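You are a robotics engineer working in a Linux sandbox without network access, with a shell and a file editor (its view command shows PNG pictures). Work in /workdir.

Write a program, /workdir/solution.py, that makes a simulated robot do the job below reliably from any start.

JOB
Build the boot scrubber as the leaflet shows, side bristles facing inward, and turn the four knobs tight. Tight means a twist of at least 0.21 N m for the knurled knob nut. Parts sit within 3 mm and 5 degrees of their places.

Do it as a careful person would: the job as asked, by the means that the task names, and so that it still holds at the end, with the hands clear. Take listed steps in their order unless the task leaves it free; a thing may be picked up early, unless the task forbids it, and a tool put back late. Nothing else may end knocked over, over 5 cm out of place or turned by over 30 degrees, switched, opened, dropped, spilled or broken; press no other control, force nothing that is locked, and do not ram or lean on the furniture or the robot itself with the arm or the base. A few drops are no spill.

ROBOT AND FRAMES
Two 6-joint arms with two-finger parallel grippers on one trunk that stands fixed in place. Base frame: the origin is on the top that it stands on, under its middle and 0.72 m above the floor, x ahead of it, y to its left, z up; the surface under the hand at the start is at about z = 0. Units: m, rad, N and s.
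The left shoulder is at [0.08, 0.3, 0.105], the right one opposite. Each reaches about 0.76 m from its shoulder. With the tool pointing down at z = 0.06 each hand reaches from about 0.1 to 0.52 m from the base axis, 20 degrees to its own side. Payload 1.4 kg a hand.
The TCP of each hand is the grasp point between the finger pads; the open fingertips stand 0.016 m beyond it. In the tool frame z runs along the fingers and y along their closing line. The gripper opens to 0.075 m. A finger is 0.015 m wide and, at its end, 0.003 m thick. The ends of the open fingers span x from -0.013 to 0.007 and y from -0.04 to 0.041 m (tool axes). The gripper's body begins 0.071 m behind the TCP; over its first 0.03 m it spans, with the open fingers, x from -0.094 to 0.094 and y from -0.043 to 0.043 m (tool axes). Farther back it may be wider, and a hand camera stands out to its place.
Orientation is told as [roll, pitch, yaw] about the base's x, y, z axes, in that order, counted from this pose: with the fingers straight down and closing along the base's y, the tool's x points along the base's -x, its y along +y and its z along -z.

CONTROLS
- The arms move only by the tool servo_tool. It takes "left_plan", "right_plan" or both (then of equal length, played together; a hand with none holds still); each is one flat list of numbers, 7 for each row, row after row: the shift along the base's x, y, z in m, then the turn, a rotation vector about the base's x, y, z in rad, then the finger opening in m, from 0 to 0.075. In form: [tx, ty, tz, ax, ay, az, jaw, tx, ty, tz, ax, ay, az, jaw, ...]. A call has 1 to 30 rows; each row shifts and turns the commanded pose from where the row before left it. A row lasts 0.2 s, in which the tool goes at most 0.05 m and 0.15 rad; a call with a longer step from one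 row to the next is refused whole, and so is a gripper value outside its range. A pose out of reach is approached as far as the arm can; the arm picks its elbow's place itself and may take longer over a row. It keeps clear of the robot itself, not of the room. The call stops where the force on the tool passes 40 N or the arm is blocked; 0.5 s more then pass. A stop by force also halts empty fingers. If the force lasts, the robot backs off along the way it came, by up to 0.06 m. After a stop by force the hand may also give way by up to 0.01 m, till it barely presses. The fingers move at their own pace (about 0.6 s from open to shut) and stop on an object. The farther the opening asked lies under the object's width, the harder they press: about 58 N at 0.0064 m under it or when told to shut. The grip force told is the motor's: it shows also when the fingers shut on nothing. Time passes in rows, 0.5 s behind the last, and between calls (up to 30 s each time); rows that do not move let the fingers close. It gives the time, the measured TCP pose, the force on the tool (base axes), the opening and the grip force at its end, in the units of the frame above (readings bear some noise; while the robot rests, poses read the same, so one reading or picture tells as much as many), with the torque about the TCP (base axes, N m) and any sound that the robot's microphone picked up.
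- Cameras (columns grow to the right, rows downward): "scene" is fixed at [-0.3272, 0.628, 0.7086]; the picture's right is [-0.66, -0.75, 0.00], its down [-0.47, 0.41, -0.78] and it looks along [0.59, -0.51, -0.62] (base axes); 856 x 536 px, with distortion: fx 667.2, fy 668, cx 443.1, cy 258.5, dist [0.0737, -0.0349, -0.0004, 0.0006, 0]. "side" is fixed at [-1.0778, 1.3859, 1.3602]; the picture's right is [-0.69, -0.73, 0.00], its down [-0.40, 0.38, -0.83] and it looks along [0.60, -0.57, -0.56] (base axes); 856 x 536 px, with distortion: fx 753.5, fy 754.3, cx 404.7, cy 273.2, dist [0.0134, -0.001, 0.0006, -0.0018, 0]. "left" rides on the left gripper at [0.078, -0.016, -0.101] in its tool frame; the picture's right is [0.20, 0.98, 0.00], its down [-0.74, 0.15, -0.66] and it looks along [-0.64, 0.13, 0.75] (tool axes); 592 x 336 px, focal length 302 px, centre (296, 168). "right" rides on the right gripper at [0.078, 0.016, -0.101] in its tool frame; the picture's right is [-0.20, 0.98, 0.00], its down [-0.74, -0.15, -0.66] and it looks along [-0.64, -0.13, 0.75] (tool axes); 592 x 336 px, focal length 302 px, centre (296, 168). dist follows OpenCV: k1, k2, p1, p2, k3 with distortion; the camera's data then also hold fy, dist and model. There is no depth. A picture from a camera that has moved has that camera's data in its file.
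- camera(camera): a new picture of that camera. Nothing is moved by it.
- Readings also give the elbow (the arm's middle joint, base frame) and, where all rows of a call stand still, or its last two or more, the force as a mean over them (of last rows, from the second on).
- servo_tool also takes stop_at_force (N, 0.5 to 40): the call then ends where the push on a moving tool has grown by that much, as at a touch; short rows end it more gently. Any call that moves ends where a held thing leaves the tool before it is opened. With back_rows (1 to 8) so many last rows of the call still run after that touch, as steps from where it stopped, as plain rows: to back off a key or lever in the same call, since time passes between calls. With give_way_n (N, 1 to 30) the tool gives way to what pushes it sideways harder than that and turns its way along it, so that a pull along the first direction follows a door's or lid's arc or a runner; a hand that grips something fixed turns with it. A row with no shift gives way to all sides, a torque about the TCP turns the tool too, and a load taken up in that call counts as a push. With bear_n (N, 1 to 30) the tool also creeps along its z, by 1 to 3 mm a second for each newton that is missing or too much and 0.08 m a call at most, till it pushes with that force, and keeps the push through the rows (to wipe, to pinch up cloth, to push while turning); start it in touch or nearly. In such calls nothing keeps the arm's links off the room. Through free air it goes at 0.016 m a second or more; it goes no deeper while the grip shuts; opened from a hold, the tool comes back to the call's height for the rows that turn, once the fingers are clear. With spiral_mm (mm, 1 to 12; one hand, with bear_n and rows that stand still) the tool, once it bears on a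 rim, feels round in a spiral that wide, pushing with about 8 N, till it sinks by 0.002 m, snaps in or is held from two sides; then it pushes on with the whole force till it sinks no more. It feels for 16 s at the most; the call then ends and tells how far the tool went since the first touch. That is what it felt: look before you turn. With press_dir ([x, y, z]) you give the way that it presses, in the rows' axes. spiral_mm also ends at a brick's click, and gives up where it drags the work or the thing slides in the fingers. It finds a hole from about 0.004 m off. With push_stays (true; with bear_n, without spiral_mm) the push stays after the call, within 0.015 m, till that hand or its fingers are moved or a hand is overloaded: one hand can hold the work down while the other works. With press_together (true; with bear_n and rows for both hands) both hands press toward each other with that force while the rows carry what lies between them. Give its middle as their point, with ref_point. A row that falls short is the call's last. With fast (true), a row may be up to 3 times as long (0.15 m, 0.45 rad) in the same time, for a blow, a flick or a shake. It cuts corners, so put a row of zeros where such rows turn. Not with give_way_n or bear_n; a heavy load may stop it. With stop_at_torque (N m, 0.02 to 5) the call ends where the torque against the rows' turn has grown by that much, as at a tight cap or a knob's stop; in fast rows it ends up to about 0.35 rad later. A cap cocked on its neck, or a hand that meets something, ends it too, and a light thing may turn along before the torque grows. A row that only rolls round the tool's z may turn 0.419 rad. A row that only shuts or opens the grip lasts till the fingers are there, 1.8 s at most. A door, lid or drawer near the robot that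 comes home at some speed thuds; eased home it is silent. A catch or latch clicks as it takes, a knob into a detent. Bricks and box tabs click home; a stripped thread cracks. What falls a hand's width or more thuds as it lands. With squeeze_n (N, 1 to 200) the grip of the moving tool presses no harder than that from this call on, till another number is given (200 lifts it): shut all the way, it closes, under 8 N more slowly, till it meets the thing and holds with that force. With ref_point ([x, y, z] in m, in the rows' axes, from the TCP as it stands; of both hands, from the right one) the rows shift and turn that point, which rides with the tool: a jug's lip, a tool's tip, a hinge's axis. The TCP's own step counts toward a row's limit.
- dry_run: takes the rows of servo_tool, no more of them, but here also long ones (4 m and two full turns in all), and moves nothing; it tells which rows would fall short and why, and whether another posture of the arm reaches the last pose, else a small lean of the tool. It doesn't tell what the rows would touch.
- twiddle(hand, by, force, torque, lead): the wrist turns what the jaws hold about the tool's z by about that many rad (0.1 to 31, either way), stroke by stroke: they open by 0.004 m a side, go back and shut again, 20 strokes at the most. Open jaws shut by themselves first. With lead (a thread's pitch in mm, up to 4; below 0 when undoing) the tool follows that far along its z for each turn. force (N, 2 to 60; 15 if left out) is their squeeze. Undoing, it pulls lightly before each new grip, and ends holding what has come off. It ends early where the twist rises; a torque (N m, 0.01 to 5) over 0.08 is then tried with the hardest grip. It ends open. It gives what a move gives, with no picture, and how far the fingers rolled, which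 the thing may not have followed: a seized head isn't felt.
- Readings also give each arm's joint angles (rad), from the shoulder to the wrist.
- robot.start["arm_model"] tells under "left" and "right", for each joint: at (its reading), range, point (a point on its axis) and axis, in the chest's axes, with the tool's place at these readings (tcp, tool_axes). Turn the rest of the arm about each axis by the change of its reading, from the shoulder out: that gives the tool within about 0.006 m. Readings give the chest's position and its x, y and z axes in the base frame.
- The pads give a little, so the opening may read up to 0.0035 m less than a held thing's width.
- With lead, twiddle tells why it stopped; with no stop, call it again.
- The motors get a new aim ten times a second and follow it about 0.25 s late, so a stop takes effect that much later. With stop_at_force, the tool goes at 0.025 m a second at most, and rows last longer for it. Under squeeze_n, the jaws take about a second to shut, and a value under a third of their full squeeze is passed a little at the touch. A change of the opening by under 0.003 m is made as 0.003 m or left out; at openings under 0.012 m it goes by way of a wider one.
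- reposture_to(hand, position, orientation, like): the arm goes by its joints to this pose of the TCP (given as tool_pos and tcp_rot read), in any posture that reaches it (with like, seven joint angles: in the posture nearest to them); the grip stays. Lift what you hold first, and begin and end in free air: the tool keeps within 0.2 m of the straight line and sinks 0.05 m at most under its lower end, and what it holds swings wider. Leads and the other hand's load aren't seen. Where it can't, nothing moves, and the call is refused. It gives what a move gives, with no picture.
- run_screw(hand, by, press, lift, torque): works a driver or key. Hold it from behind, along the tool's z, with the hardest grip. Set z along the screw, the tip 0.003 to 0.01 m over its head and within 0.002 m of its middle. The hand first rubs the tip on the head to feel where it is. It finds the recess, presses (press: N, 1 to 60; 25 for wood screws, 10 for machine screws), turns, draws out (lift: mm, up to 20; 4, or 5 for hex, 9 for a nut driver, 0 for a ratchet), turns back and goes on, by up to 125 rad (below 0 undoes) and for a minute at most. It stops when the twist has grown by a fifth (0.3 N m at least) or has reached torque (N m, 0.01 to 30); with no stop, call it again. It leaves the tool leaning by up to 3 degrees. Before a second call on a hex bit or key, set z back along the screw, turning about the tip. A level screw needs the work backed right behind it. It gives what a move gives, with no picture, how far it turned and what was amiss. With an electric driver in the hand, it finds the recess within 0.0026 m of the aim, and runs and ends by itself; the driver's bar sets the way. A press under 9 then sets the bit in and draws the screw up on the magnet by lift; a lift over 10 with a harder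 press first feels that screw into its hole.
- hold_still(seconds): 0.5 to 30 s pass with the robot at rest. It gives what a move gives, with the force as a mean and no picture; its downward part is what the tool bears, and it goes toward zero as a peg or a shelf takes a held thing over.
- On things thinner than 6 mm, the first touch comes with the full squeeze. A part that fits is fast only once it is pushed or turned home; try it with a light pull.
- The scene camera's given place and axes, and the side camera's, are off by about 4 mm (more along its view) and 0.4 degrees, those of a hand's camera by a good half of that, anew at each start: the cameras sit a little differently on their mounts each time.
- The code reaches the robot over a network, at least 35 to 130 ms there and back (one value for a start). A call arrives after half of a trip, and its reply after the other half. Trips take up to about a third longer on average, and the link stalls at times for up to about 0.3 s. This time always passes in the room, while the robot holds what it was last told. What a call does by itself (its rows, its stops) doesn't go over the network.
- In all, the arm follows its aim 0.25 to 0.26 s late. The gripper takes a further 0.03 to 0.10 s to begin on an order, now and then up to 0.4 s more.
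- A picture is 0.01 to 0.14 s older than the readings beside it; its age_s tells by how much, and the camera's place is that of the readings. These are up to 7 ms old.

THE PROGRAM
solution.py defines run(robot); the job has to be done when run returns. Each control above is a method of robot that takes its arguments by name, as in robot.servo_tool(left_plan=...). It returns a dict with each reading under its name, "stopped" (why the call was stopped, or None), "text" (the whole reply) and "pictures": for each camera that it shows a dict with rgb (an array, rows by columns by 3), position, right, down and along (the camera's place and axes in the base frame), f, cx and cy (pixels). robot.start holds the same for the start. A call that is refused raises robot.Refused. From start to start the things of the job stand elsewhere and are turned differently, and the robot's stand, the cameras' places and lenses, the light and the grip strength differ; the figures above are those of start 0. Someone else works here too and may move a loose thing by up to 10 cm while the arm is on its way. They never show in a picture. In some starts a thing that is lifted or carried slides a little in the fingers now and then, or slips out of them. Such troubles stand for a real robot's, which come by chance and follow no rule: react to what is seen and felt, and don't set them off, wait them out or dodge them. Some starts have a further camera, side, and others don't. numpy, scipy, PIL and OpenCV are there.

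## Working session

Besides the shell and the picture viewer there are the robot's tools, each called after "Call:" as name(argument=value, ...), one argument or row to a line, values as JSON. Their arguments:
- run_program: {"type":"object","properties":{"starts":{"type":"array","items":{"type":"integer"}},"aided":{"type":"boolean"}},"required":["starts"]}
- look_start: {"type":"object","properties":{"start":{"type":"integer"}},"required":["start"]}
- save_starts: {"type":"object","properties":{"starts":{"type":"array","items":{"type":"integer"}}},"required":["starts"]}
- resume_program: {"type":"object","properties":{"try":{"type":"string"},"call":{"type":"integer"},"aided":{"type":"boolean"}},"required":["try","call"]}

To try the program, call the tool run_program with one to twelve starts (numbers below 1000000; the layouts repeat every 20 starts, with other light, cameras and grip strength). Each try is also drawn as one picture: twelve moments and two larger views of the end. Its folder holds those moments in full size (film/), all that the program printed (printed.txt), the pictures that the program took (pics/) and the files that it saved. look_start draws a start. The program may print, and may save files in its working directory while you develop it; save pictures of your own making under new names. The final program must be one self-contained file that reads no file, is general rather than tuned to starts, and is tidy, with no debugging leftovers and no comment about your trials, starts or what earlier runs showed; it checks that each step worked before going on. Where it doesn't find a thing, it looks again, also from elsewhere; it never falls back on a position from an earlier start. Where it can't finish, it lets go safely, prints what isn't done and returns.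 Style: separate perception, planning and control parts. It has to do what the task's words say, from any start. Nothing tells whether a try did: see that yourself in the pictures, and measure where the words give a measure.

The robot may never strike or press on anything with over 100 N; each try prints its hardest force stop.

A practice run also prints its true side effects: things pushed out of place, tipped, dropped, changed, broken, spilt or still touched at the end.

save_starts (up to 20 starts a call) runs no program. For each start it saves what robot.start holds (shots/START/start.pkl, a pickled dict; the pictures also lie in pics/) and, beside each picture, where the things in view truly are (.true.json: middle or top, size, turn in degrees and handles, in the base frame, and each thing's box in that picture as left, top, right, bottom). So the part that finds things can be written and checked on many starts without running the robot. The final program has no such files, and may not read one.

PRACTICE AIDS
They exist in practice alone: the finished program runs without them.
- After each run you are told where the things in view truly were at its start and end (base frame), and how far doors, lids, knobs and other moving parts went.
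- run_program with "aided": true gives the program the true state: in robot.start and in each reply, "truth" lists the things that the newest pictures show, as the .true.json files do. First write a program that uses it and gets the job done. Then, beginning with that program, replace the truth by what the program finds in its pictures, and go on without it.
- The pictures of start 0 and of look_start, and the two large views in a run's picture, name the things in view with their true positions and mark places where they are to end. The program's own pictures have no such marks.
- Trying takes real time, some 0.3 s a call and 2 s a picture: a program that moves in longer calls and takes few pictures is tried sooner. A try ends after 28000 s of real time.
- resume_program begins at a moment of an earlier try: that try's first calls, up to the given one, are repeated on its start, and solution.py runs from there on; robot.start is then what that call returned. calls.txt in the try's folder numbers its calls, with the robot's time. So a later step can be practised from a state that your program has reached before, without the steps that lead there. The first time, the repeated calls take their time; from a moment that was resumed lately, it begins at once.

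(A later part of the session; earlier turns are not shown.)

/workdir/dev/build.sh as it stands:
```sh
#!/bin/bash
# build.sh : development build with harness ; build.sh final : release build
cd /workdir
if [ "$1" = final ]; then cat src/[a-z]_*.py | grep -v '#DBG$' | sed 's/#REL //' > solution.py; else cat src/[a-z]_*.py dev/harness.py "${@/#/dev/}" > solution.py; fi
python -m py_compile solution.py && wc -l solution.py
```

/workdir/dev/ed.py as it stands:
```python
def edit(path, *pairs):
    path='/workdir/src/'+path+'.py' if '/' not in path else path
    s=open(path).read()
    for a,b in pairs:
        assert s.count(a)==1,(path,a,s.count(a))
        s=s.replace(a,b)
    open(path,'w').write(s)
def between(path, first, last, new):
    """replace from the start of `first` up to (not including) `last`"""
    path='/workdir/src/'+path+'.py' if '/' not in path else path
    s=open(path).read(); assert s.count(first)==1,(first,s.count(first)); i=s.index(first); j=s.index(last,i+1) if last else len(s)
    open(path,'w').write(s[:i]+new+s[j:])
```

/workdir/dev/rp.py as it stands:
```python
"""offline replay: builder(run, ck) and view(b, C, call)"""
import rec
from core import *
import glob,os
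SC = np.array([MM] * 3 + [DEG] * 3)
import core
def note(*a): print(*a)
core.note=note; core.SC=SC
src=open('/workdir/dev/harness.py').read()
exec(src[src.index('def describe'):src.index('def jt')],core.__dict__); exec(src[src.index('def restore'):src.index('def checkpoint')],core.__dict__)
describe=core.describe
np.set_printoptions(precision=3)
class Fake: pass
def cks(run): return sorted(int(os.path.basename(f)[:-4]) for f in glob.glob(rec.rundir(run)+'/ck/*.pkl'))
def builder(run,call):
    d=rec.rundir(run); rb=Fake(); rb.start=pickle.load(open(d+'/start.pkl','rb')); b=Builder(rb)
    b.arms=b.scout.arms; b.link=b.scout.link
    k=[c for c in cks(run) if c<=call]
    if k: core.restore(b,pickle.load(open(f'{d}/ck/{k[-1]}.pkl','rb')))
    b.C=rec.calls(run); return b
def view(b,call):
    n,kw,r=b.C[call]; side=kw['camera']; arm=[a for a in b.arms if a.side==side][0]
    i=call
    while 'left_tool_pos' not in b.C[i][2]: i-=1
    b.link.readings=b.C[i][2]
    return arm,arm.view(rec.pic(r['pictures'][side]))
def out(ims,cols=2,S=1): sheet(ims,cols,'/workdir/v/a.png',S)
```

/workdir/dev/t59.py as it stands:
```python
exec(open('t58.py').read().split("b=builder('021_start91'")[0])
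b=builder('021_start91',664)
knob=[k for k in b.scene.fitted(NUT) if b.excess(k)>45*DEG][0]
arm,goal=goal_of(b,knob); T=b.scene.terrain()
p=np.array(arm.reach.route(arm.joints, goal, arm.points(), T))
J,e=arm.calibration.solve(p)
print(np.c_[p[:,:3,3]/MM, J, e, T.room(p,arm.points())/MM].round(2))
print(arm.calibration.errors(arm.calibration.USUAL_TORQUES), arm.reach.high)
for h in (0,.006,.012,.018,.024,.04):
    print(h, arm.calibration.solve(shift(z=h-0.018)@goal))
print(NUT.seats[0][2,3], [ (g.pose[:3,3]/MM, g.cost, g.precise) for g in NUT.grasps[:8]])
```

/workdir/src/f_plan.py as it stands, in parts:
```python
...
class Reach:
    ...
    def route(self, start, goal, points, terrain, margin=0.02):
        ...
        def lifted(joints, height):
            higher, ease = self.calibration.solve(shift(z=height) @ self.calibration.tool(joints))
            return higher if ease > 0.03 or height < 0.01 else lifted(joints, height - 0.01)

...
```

```bash
cd /workdir/dev; python - <<'EOF'
from ed import *
edit('f_plan', ("return higher if ease > 0.03 or height < 0.01 else", "return higher if ease > 0.02 or height < 0.005 else"))
EOF
cd ..; bash dev/build.sh; cd dev; timeout 550 python t58.py; python t59.py | head -18
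```

```text
2460 solution.py
start (20, np.float64(0.007315619878519586), np.float64(0.007320450095790854), np.float64(20.0))
662 (5, np.float64(-0.0004491094938603446), np.float64(0.007320450095790854), np.float64(4.0))
665 (3, np.float64(0.004553791846148458), np.float64(0.007320450095790854), np.float64(4.0))
668 (3, np.float64(0.0025563123616401118), np.float64(0.007320450095790854), np.float64(4.0))
671 (3, np.float64(0.0005552586108781288), np.float64(0.007320450095790854), np.float64(4.0))
85
[[ 6.    -0.012 -0.012  2.512]
 [25.    -0.001 -0.001  2.756]
 [28.     0.013  0.014  4.   ]
 [36.     0.08   0.109 20.   ]]
[[338.88  50.66 227.76   0.46   0.06   1.5    1.15   1.2    1.41   0.38  30.  ]
 [339.44  50.37 240.05   0.46   0.08   1.44   1.21   1.2    1.41   0.33  30.  ]
 [339.43  50.37 252.08   0.46   0.09   1.37   1.26   1.2    1.41   0.27  30.  ]
 [338.85  50.66 263.83   0.45   0.11   1.3    1.31   1.2    1.41   0.22  30.  ]
 [337.72  51.22 275.25   0.45   0.12   1.23   1.36   1.2    1.41   0.17  30.  ]
 [314.91  40.16 275.86   0.5    0.07   1.31   1.33   1.17   1.4    0.2   30.  ]
 [291.51  30.9  275.84   0.54   0.02   1.38   1.29   1.14   1.4    0.24  30.  ]
 [267.67  23.46 275.18   0.59  -0.03   1.45   1.26   1.1    1.39   0.27  30.  ]
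 [243.55  17.85 273.88   0.63  -0.08   1.52   1.23   1.07   1.38   0.3   30.  ]
 [219.31  14.07 271.95   0.68  -0.14   1.59   1.19   1.04   1.37   0.34  30.  ]
 [195.09  12.1  269.36   0.72  -0.19   1.66   1.16   1.     1.36   0.37  30.  ]
 [171.05  11.91 266.14   0.77  -0.24   1.74   1.13   0.97   1.36   0.4   30.  ]
 [186.47  25.97 249.53   0.73  -0.24   1.75   1.18   1.05   1.44   0.35  30.  ]
 [200.24  42.71 233.39   0.69  -0.24   1.76   1.24   1.14   1.52   0.29  30.  ]
 [212.09  61.93 218.02   0.65  -0.24   1.78   1.3    1.22   1.61   0.23  30.  ]
 [221.82  83.38 203.73   0.6   -0.23   1.79   1.35   1.3    1.69   0.18  30.  ]
 [229.26 106.76 190.82   0.56  -0.23   1.81   1.41   1.39   1.77   0.12  23.52]
 [234.36 131.69 179.56   0.52  -0.23   1.82   1.47   1.47   1.86   0.06  20.  ]
```

```bash
cd /workdir; cat src/a_geometry.py | head -60; cat src/d_kit.py
```

```text
"""Builds the boot scrubber with two arms.

The file has five parts: geometry and the shapes of things, perception, the
arms' kinematics, planning, and control, which ends in the job itself.
Poses are 4 x 4 matrices in metres; a twist is (shift, rotation vector).
"""
import itertools
from collections import Counter
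from dataclasses import dataclass, replace
from functools import cached_property

import cv2
import numpy as np
from scipy import fft
from scipy.ndimage import gaussian_filter1d
from scipy.spatial.transform import Rotation

# =============================================================================
# Geometry
# =============================================================================

MM = 0.001
DEG = np.pi / 180
TURN = 2 * np.pi
X_AXIS, Y_AXIS, UP = np.eye(3)


def unit(v):
    return v / np.maximum(np.linalg.norm(v, axis=-1, keepdims=True), 1e-12)


def rotation(vector):
    return cv2.Rodrigues(np.asarray(vector, float))[0]


def rotation_vector(matrix):
    return Rotation.from_matrix(matrix).as_rotvec()


def frame(position=(0, 0, 0), axes=np.eye(3)):
    pose = np.eye(4)
    pose[:3, :3], pose[:3, 3] = axes, position
    return pose


def shift(x=0.0, y=0.0, z=0.0):
    return frame((x, y, z))


def turn(axis, angle):
    return frame(axes=rotation(axis * angle))


def turn_about(point, vector):
    axes = rotation(vector)
    return frame(point - axes @ point, axes)


def level(x, y, z, yaw=0.0):
    return frame((x, y, z), rotation(UP * yaw))
# =============================================================================
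# The kit: how its parts lie, how they can be held, and where they go
# =============================================================================

@dataclass(eq=False)
class Grasp:
    pose: np.ndarray        # of the tool, in the part's frame
    width: float
    cost: float = 0.0
    precise: bool = True    # whether the part can be fitted when it is held so


@dataclass(eq=False)
class Rest:
    """A way to lie on a level top."""
    pose: np.ndarray
    headings: np.ndarray    # those that look different
    leans: tuple = ()       # (axis, degrees) by which the part may be off when it is let go to lie so


@dataclass(eq=False)
class Kind:
    name: str
    shape: Shape
    rests: list
    symmetries: np.ndarray
    grasps: list
    seats: list             # poses in the frame of the scrubber's base
    holes: np.ndarray       # where the studs enter
    phases: tuple = ()      # of a round part: turns about its axis to try in fits

    @property
    def marks(self):
        """The points by which the part is lined up."""
        return self.holes if len(self.holes) else np.array([[-0.1, 0, 0], [0.1, 0, 0]])

    @property
    def entry(self):
        """The height at which the part first meets the scrubber."""
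        return STUD_TOP * MM if len(self.holes) else RIB_TOP * MM


@dataclass(eq=False)
class Part:
    kind: Kind
    pose: np.ndarray
    fitted: bool = False
    tight: bool = False

    @property
    def body(self):
        return self.kind.shape, self.pose

    @property
    def middle(self):
        return carry(self.pose, self.kind.shape.middle)


def rest(shape, axis, degrees, period, step, leans=()):
    tipped = turn(axis, degrees * DEG)
    pose = frame(-np.r_[carry(tipped, shape.middle)[:2], carry(tipped, shape.corners)[:, 2].min()]) @ tipped
    return Rest(pose, np.arange(0, period, step) * DEG, leans)


def grasps(point, depth, width, tilts, cost=0.0, roll=0, spin=0, precise=True):
    """Grasps with the fingertips `depth` beyond a point (mm), tilted about their closing line (degrees).

    Without roll and spin they come from above and close along y, with the camera towards -x.
    """
    centre = frame(np.multiply(point, MM)) @ turn(X_AXIS, roll * DEG) @ turn(UP, spin * DEG)
    return [Grasp(centre @ turn(Y_AXIS, -tilt * DEG) @ frame(axes=TOOL_DOWN) @ shift(z=depth * MM - FINGERTIP),
                  width * MM, cost + 0.4 * min(abs(tilt) / 45, 1) ** 2, precise) for tilt in tilts]


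def spins(step):
    return np.array([turn(UP, angle * DEG) for angle in range(0, 360, step)])


def on_studs(height):
    return [shift(x * MM, y * MM, height * MM) for x, y in STUDS]


def righting(point, width, roll):
    """Grasps on a long part that has fallen over, by which it can be tipped."""
    return [grasp for spin in (0, 180) for x in (-25, 25)
            for grasp in grasps(np.add(point, (x, 0, 0)), 8, width, (0, 20), 1, roll, spin, precise=False)]


def side_brush(name, shape, height):
    holds = [grasp for spin, sign in ((0, -1), (180, 1)) for x, cost in ((0, 0.4), (20, 0.1), (40, 0))
             for grasp in grasps((sign * x, 14, 20), 9, 52, LONG_TILTS, cost, spin=spin)]
    holds += [grasp for spin in (0, 180) for grasp in grasps((0, 14, 22), 6, 52, (0, 12, 25), 0.7, spin=spin)]
    return Kind(
        f"{name} side brush", shape,
        [rest(shape, X_AXIS, 0, 360, 3, (*LEVEL, (X_AXIS, 38), (X_AXIS, -45))), rest(shape, X_AXIS, 90, 180, 3),
         rest(shape, X_AXIS, -90, 180, 3)], np.array([np.eye(4), turn_about(shape.middle, Y_AXIS * np.pi)]),
        holds + righting((0, 30, 16), 24, -90) + righting((0, -2, 16), 32, 90),
        [level(0, y * MM, height * MM, yaw) for y, yaw in ((-100, 0), (100, np.pi))],
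        np.array([[-85, 0, 0], [85, 0, 0]]) * MM)


LONG_TILTS = (-25, -12, 0, 12, 22, 32, 40)
ROUND_TILTS = (-90, -65, -52, -45, -36, -25, -12, 0, 12, 25, 36, 45, 52, 65, 90)
LEVEL = ((X_AXIS, 0),)
NEARLY_LEVEL = (*LEVEL, (Y_AXIS, 9), (Y_AXIS, -9))
TOPPLING = (*LEVEL, (X_AXIS, 42), (X_AXIS, 48))

SOLE = Kind(
    "red sole brush", SOLE_BRUSH,
    [rest(SOLE_BRUSH, X_AXIS, 0, 180, 3, TOPPLING), rest(SOLE_BRUSH, X_AXIS, 90, 360, 3, TOPPLING[1:]),
     rest(SOLE_BRUSH, X_AXIS, 180, 180, 3)], spins(180),
    [grasp for x, cost in ((-30, 0), (0, 0), (30, 0.4)) for grasp in grasps((x, 0, 29), 9, 31, LONG_TILTS, cost)]
    + righting((0, 12, 20), 40, -90) + righting((0, 0, 5), 40, 180),
    [shift(0, y * MM, 10 * MM) for y in (-50, 0, 50)], np.zeros((0, 3)))
BAR = Kind(
    "scraper bar", SCRAPER_BAR,
    [rest(SCRAPER_BAR, X_AXIS, 0, 180, 2, TOPPLING), rest(SCRAPER_BAR, X_AXIS, 113, 360, 3),
     rest(SCRAPER_BAR, X_AXIS, 22, 360, 3)], spins(180),
    [grasp for x, cost in ((-50, 0), (-28, 0.2), (0, 0.7)) for grasp in grasps((x, 0, 19), 8, 3, LONG_TILTS, cost)]
    + [grasp for spin in (0, 180) for grasp in grasps((0, 7, 1.7), 4, 3.4, (0,), 1, roll=-90, spin=spin, precise=False)],
    [level(x * MM, 0, 26 * MM, np.pi / 2) for x in (85, -85)], np.array([[-100, 0, 0], [100, 0, 0]]) * MM)
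SPACER = Kind(
    "sleeve", SLEEVE, [rest(SLEEVE, X_AXIS, 0, 1, 1, NEARLY_LEVEL), rest(SLEEVE, Y_AXIS, 90, 180, 15, LEVEL)],
    np.concatenate([spins(15), spins(15) @ turn_about(SLEEVE.middle, Y_AXIS * np.pi)]),
    grasps((0, 0, 14), 9, 20, ROUND_TILTS[3:-3]) + grasps((0, 0, 18), 6, 20, (-12, 0, 12), 0.5)
    + grasps((0, 0, 12), 4, 20, (-65, -52, -45, 45, 52, 65), 0.3)
    + [grasp for y in (4, 6.5) for grasp in grasps((0, y, 12), 4, 24, (0,), y / 8, roll=-90, precise=False)],
    on_studs(30), np.zeros((1, 3)), phases=(0,))
BLUE_SIDE, YELLOW_SIDE = side_brush("blue", BLUE_BRUSH, 54.5), side_brush("yellow", YELLOW_BRUSH, 86.5)
NUT = Kind(
    "knob", KNOB,
    [rest(KNOB, X_AXIS, 0, 60, 15, NEARLY_LEVEL), rest(KNOB, Y_AXIS, 90, 360, 20, (*LEVEL, (Y_AXIS, 8))),
     rest(KNOB, Y_AXIS, 180, 60, 15), rest(KNOB, Y_AXIS, 65, 360, 20)], spins(15),
    grasps((0, 0, 20), 9, 32, ROUND_TILTS[3:-3]) + grasps((0, 0, 20), 5, 32, ROUND_TILTS, 0.4, precise=False)
    + grasps((0, 0, 4.5), 5, 18, (-142, -135, -128, 128, 135, 142, 180), 0.5, precise=False),
    on_studs(118), np.zeros((1, 3)), phases=(0, 20 * DEG, -20 * DEG))
KINDS = (SOLE, BAR, SPACER, BLUE_SIDE, YELLOW_SIDE, NUT)       # in the leaflet's order
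```

```bash
cd /workdir; sed -n 1,196p src/i_scout.py
```

```text
# =============================================================================
# Control: keeping track of the things on the bench
# =============================================================================

def slide(base, pose):
    """How far the studs have slid if the base has gone to a pose."""
    studs = np.c_[STUDS, np.full(4, STUD_TOP / 2)] * MM
    return np.linalg.norm((carry(pose, studs) - carry(base, studs))[:, :2], axis=1).max()


class Scout:
    """Finds the base and the parts, and lets one arm at a time work."""

    SIGHTINGS = 8
    PARKING_ANGLE = 0.45
    SLIDING = spread((8, 8, 0), (0, 0, 3))      # of a base that may have been pushed

    def __init__(self, link, arms):
        self.link, self.arms = link, arms
        self.scene = Scene([arm.calibration.chain.foot for arm in arms])
        self.parked = set()
        self.visited = []       # the tools' poses at the lookouts
        x, y = np.meshgrid(*[np.arange(low + 0.03, high - 0.03, 0.025) for low, high in BENCH.T])
        self.grid = np.c_[x.ravel(), y.ravel(), np.full(x.size, 0.02)]
        self.interest = np.zeros(len(self.grid))    # in each point of the grid

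    def park(self, arm):
        if arm not in self.parked:
            foot = arm.calibration.chain.foot
            pose = turn_about(foot, UP * np.sign(foot[1]) * self.PARKING_ANGLE) @ arm.calibration.tool(arm.reach.high)
            arm.travel(pose, self.scene.terrain())
            self.parked.add(arm)

    def use(self, arm):
        for other in self.arms:
            if other is not arm:
                self.park(other)
        self.parked.discard(arm)
        return arm

    def arm_of(self, reach):
        return self.use(next(arm for arm in self.arms if arm.reach is reach))

    def visit(self, arm, lookout, terrain):
        """The view from a lookout with the fingers open, or None if the arm doesn't get there."""
        arm.jaw = OPEN
        try:
            self.use(arm).travel(arm.reach.lookouts[lookout], terrain, 0.028)
        except Setback as setback:
            print(setback)
            return None
        self.visited.append(arm.pose)
        return arm.look()

    def view_of(self, points, *without):
        """An arm and its view from where it sees some points, and the base as well."""
        terrain, options = self.scene.terrain(), []
        bodies = [(shape, inverse(pose)) for shape, pose in self.scene.bodies(*without) if shape is not BASE]
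        for arm in self.arms:
            reach = arm.reach
            efforts = reach.effort(arm.joints, arm.calibration.solve(reach.lookouts)[0]) + 25 * (arm in self.parked)
            merits = reach.sights(reach.lookouts, points).mean(1) * reach.random.uniform(0.85, 1, len(efforts))
            merits *= (0.2 + np.minimum(reach.sights(reach.lookouts, self.scene.marks).mean(1), 0.4)) * (1 - 0.01 * efforts)
            for tool in self.visited[-2:]:
                merits *= np.minimum(0.3 + np.linalg.norm((reach.lookouts - tool)[:, :3] @ reach.mount[:, 3], axis=1) / 0.15, 1)
            for lookout in reach.best_lookouts(merits, terrain, 0.03, 12):
                eye = (reach.lookouts[lookout] @ reach.mount)[:3, 3]
                hidden = np.any([shape.hides(carry(back, eye), carry(back, points)) for shape, back in bodies], 0)
                options.append((merits[lookout] * (1 - hidden.mean()), arm, lookout))
        for _, arm, lookout in sorted(options, key=lambda option: -option[0])[:4]:
            view = self.visit(arm, lookout, terrain)
            if view:
                return arm, view
        raise Setback("no place to look from was reached")

    # ---- the base

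    def guess_base(self):
        """Poses that the base may have, as the scene camera shows it."""
        picture = self.link.picture("scene")
        chart = Chart([View(picture, camera_pose(picture))], np.array([[0, -0.35], [0.62, 0.45]]))
        return [pose for _, pose in chart.peaks(BASE, np.eye(4), np.arange(-90, 90, 3) * DEG, 3)]

    def calibrate(self, arm):
        """Looks at the base from all round to learn the arm's errors, and tells whether that worked."""
        calibration, reach, base = arm.calibration, arm.reach, self.scene.base
        terrain, joints = self.scene.terrain(), calibration.solve(reach.lookouts)[0]
        shares = np.minimum(reach.sights(reach.lookouts, self.scene.marks).mean(1), 0.45)
        misses = 0
        while len(calibration.sightings) < self.SIGHTINGS and misses < 4 + len(calibration.sightings):
            early = len(calibration.sightings) < 2
            merits = shares + 0.2 * reach.random.random(len(shares)) - early * (reach.lookouts[:, 2, 3] < 0.19)
            lookout = max(reach.best_lookouts(merits, terrain, 0.03, 60), key=lambda i: (
                calibration.lesson(joints[i], reach.lookouts[i] @ reach.mount, base) - 0.06 * reach.effort(arm.joints, joints[i])))
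            view = self.visit(arm, lookout, terrain)
            fit = view and Assembly(base, []).search(
                view, calibration.doubt(arm.joints, view.pose, base) + spread(2, 0.5), 75 if early else 45)
            note('sight', arm.side, fit and (round(fit.support, 2), round(fit.amount), to_twist(inverse(base) @ fit.pose) / SC))  #DBG
            if fit and fit.support > 0.73 and fit.amount > 100:
                calibration.record(arm.joints, view.pose, fit)
                calibration.learn(base)
            else:
                misses += 1
                shares[lookout] = -1
        return len(calibration.sightings) >= self.SIGHTINGS - 2

    def find_base(self):
        """Finds the base, and calibrates the arms against it."""
        scene = self.scene
        for arm in self.arms:
            arm.go(shift(z=0.05) @ turn_about(arm.pose[:3, 3], -0.3 * Y_AXIS) @ arm.pose)
            self.park(arm)
        for guess in itertools.chain.from_iterable(self.guess_base() for _ in range(2)):
            note('guess', guess[:3, 3] / MM, heading(guess) / DEG)  #DBG
            scene.base = scene.leaflet = guess
            if all(self.calibrate(arm) for arm in self.arms):
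                break
            for arm in self.arms:
                arm.calibration.forget()
        else:
            raise Failure("the scrubber's base wasn't found")
        calibrations = [arm.calibration for arm in self.arms]
        read = np.mean([calibration.chain.foot for calibration in calibrations], 0) * [1, 1, 0]
        true = np.mean([carry(calibration.seat, calibration.chain.foot) for calibration in calibrations], 0)
        stand = level(*true[:2], 0, np.mean([calibration.yaw for calibration in calibrations])) @ frame(-read)
        scene.base = scene.leaflet = inverse(stand) @ scene.base
        for calibration in calibrations:
            calibration.learn(scene.base)
            note('cal', calibration.values / np.r_[[DEG] * 9, SC, SC])  #DBG
        note('base', scene.base[:3, 3] / MM, heading(scene.base) / DEG)  #DBG
        aside = np.abs(carry(inverse(scene.base), self.grid)[:, 1]) > 0.12
        self.interest = 1.0 * (aside & (self.grid[:, 0] > 0.1) & (self.grid[:, 0] < 0.57))

    def see_base(self, arm, view, *without):
        """A fit of the base to a view. It is only sought farther off if it doesn't show well where it should."""
        base = self.scene.base
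        assembly = Assembly(base, [part for part in self.scene.parts if part not in without])
        doubt = 4 * arm.calibration.sensitivity(arm.joints, view.pose, base)[1] + spread(1.2, (0.12, 0.12, 0.2))
        fit = assembly.fit(view, doubt)
        if fit.support < 0.7 and fit.wanted.sum() > 120:
            other = assembly.search(view, doubt + self.SLIDING, 60)
            fit = other if other.support > max(fit.support + 0.12, 0.68) else fit
        note('   base', round(fit.support, 2), round(fit.amount), to_twist(inverse(base) @ fit.pose) / SC, round(slide(base, fit.pose) / MM, 1))  #DBG
        return fit

    def base_in(self, arm, view, *without):
        """The motion that takes what a view shows to its place against the base; None if the base has moved."""
        fit = self.see_base(arm, view, *without)
        if fit.support > 0.5 and slide(self.scene.base, fit.pose) < (9 if fit.support > 0.72 else 4) * MM:
            return self.scene.base @ inverse(fit.pose)
        return np.eye(4) if fit.wanted.sum() < 60 else None

    def follow_base(self):
        """Makes sure of where the base stands, and finds it anew if it has moved."""
        scene, known = self.scene, self.scene.base

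        def guesses():
            yield known
            yield from self.guess_base()

        try:
            for guess in guesses():
                scene.move_base(guess)
                poses = []
                for attempt in range(8):
                    fit = self.see_base(*self.view_of(scene.marks))
                    if fit.support > 0.62 and fit.amount > 80:
                        if slide(known, fit.pose) < 2 * MM:
                            return
                        poses.append(np.r_[fit.pose[:2, 3], known[2, 3], heading(fit.pose)])
                        agreeing = [pose for pose in poses if slide(level(*pose), fit.pose) < 3 * MM]
                        scene.move_base(level(*np.mean(agreeing, 0)))
                        if len(agreeing) == 3:
                            note('BASE NOW', scene.base[:3, 3] / MM, heading(scene.base) / DEG)  #DBG
                            known = scene.base
                            return
                    elif attempt - len(poses) >= 2:
                        break
        finally:
            scene.move_base(known)
        raise Setback("the scrubber's base wasn't seen clearly")

    # ---- loose parts

    def sweep(self, arm, mine):
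        """Views that between them show what is of interest among some points of the grid."""
        reach, terrain, views = arm.reach, self.scene.terrain(), []
        sights, joints = reach.sights(reach.lookouts, self.grid[mine]), arm.calibration.solve(reach.lookouts)[0]
        for _ in range(int(np.clip(self.interest[mine].sum() / 40, 3, 8))):
            gains = sights @ self.interest[mine] * (1 - 0.008 * reach.effort(arm.joints, joints))
            lookout = reach.best_lookouts(gains * reach.random.uniform(0.95, 1, len(gains)), terrain, 0.03)[0]
            view = self.visit(arm, lookout, terrain)
            self.interest[mine] *= 1 - 0.6 * sights[lookout]
            views += [view] if view else []
        return views
```

```bash
cd /workdir; bash dev/build.sh; cd dev; timeout 560 python mock.py 017_start9 74 > /tmp/mock.out 2>&1; tail -2 /tmp/mock.out | cut -c1-220; grep -c "CRASH\|Traceback\|SETBACK" /tmp/mock.log; cd ..; cp -r src src_022; ls dev/STOP 2>/dev/null
```

```text
2460 solution.py
Giving up: trying again doesn't help. Not done: 3 x knob to turn tight.
calls 1153 time 55.967620849609375
0
```

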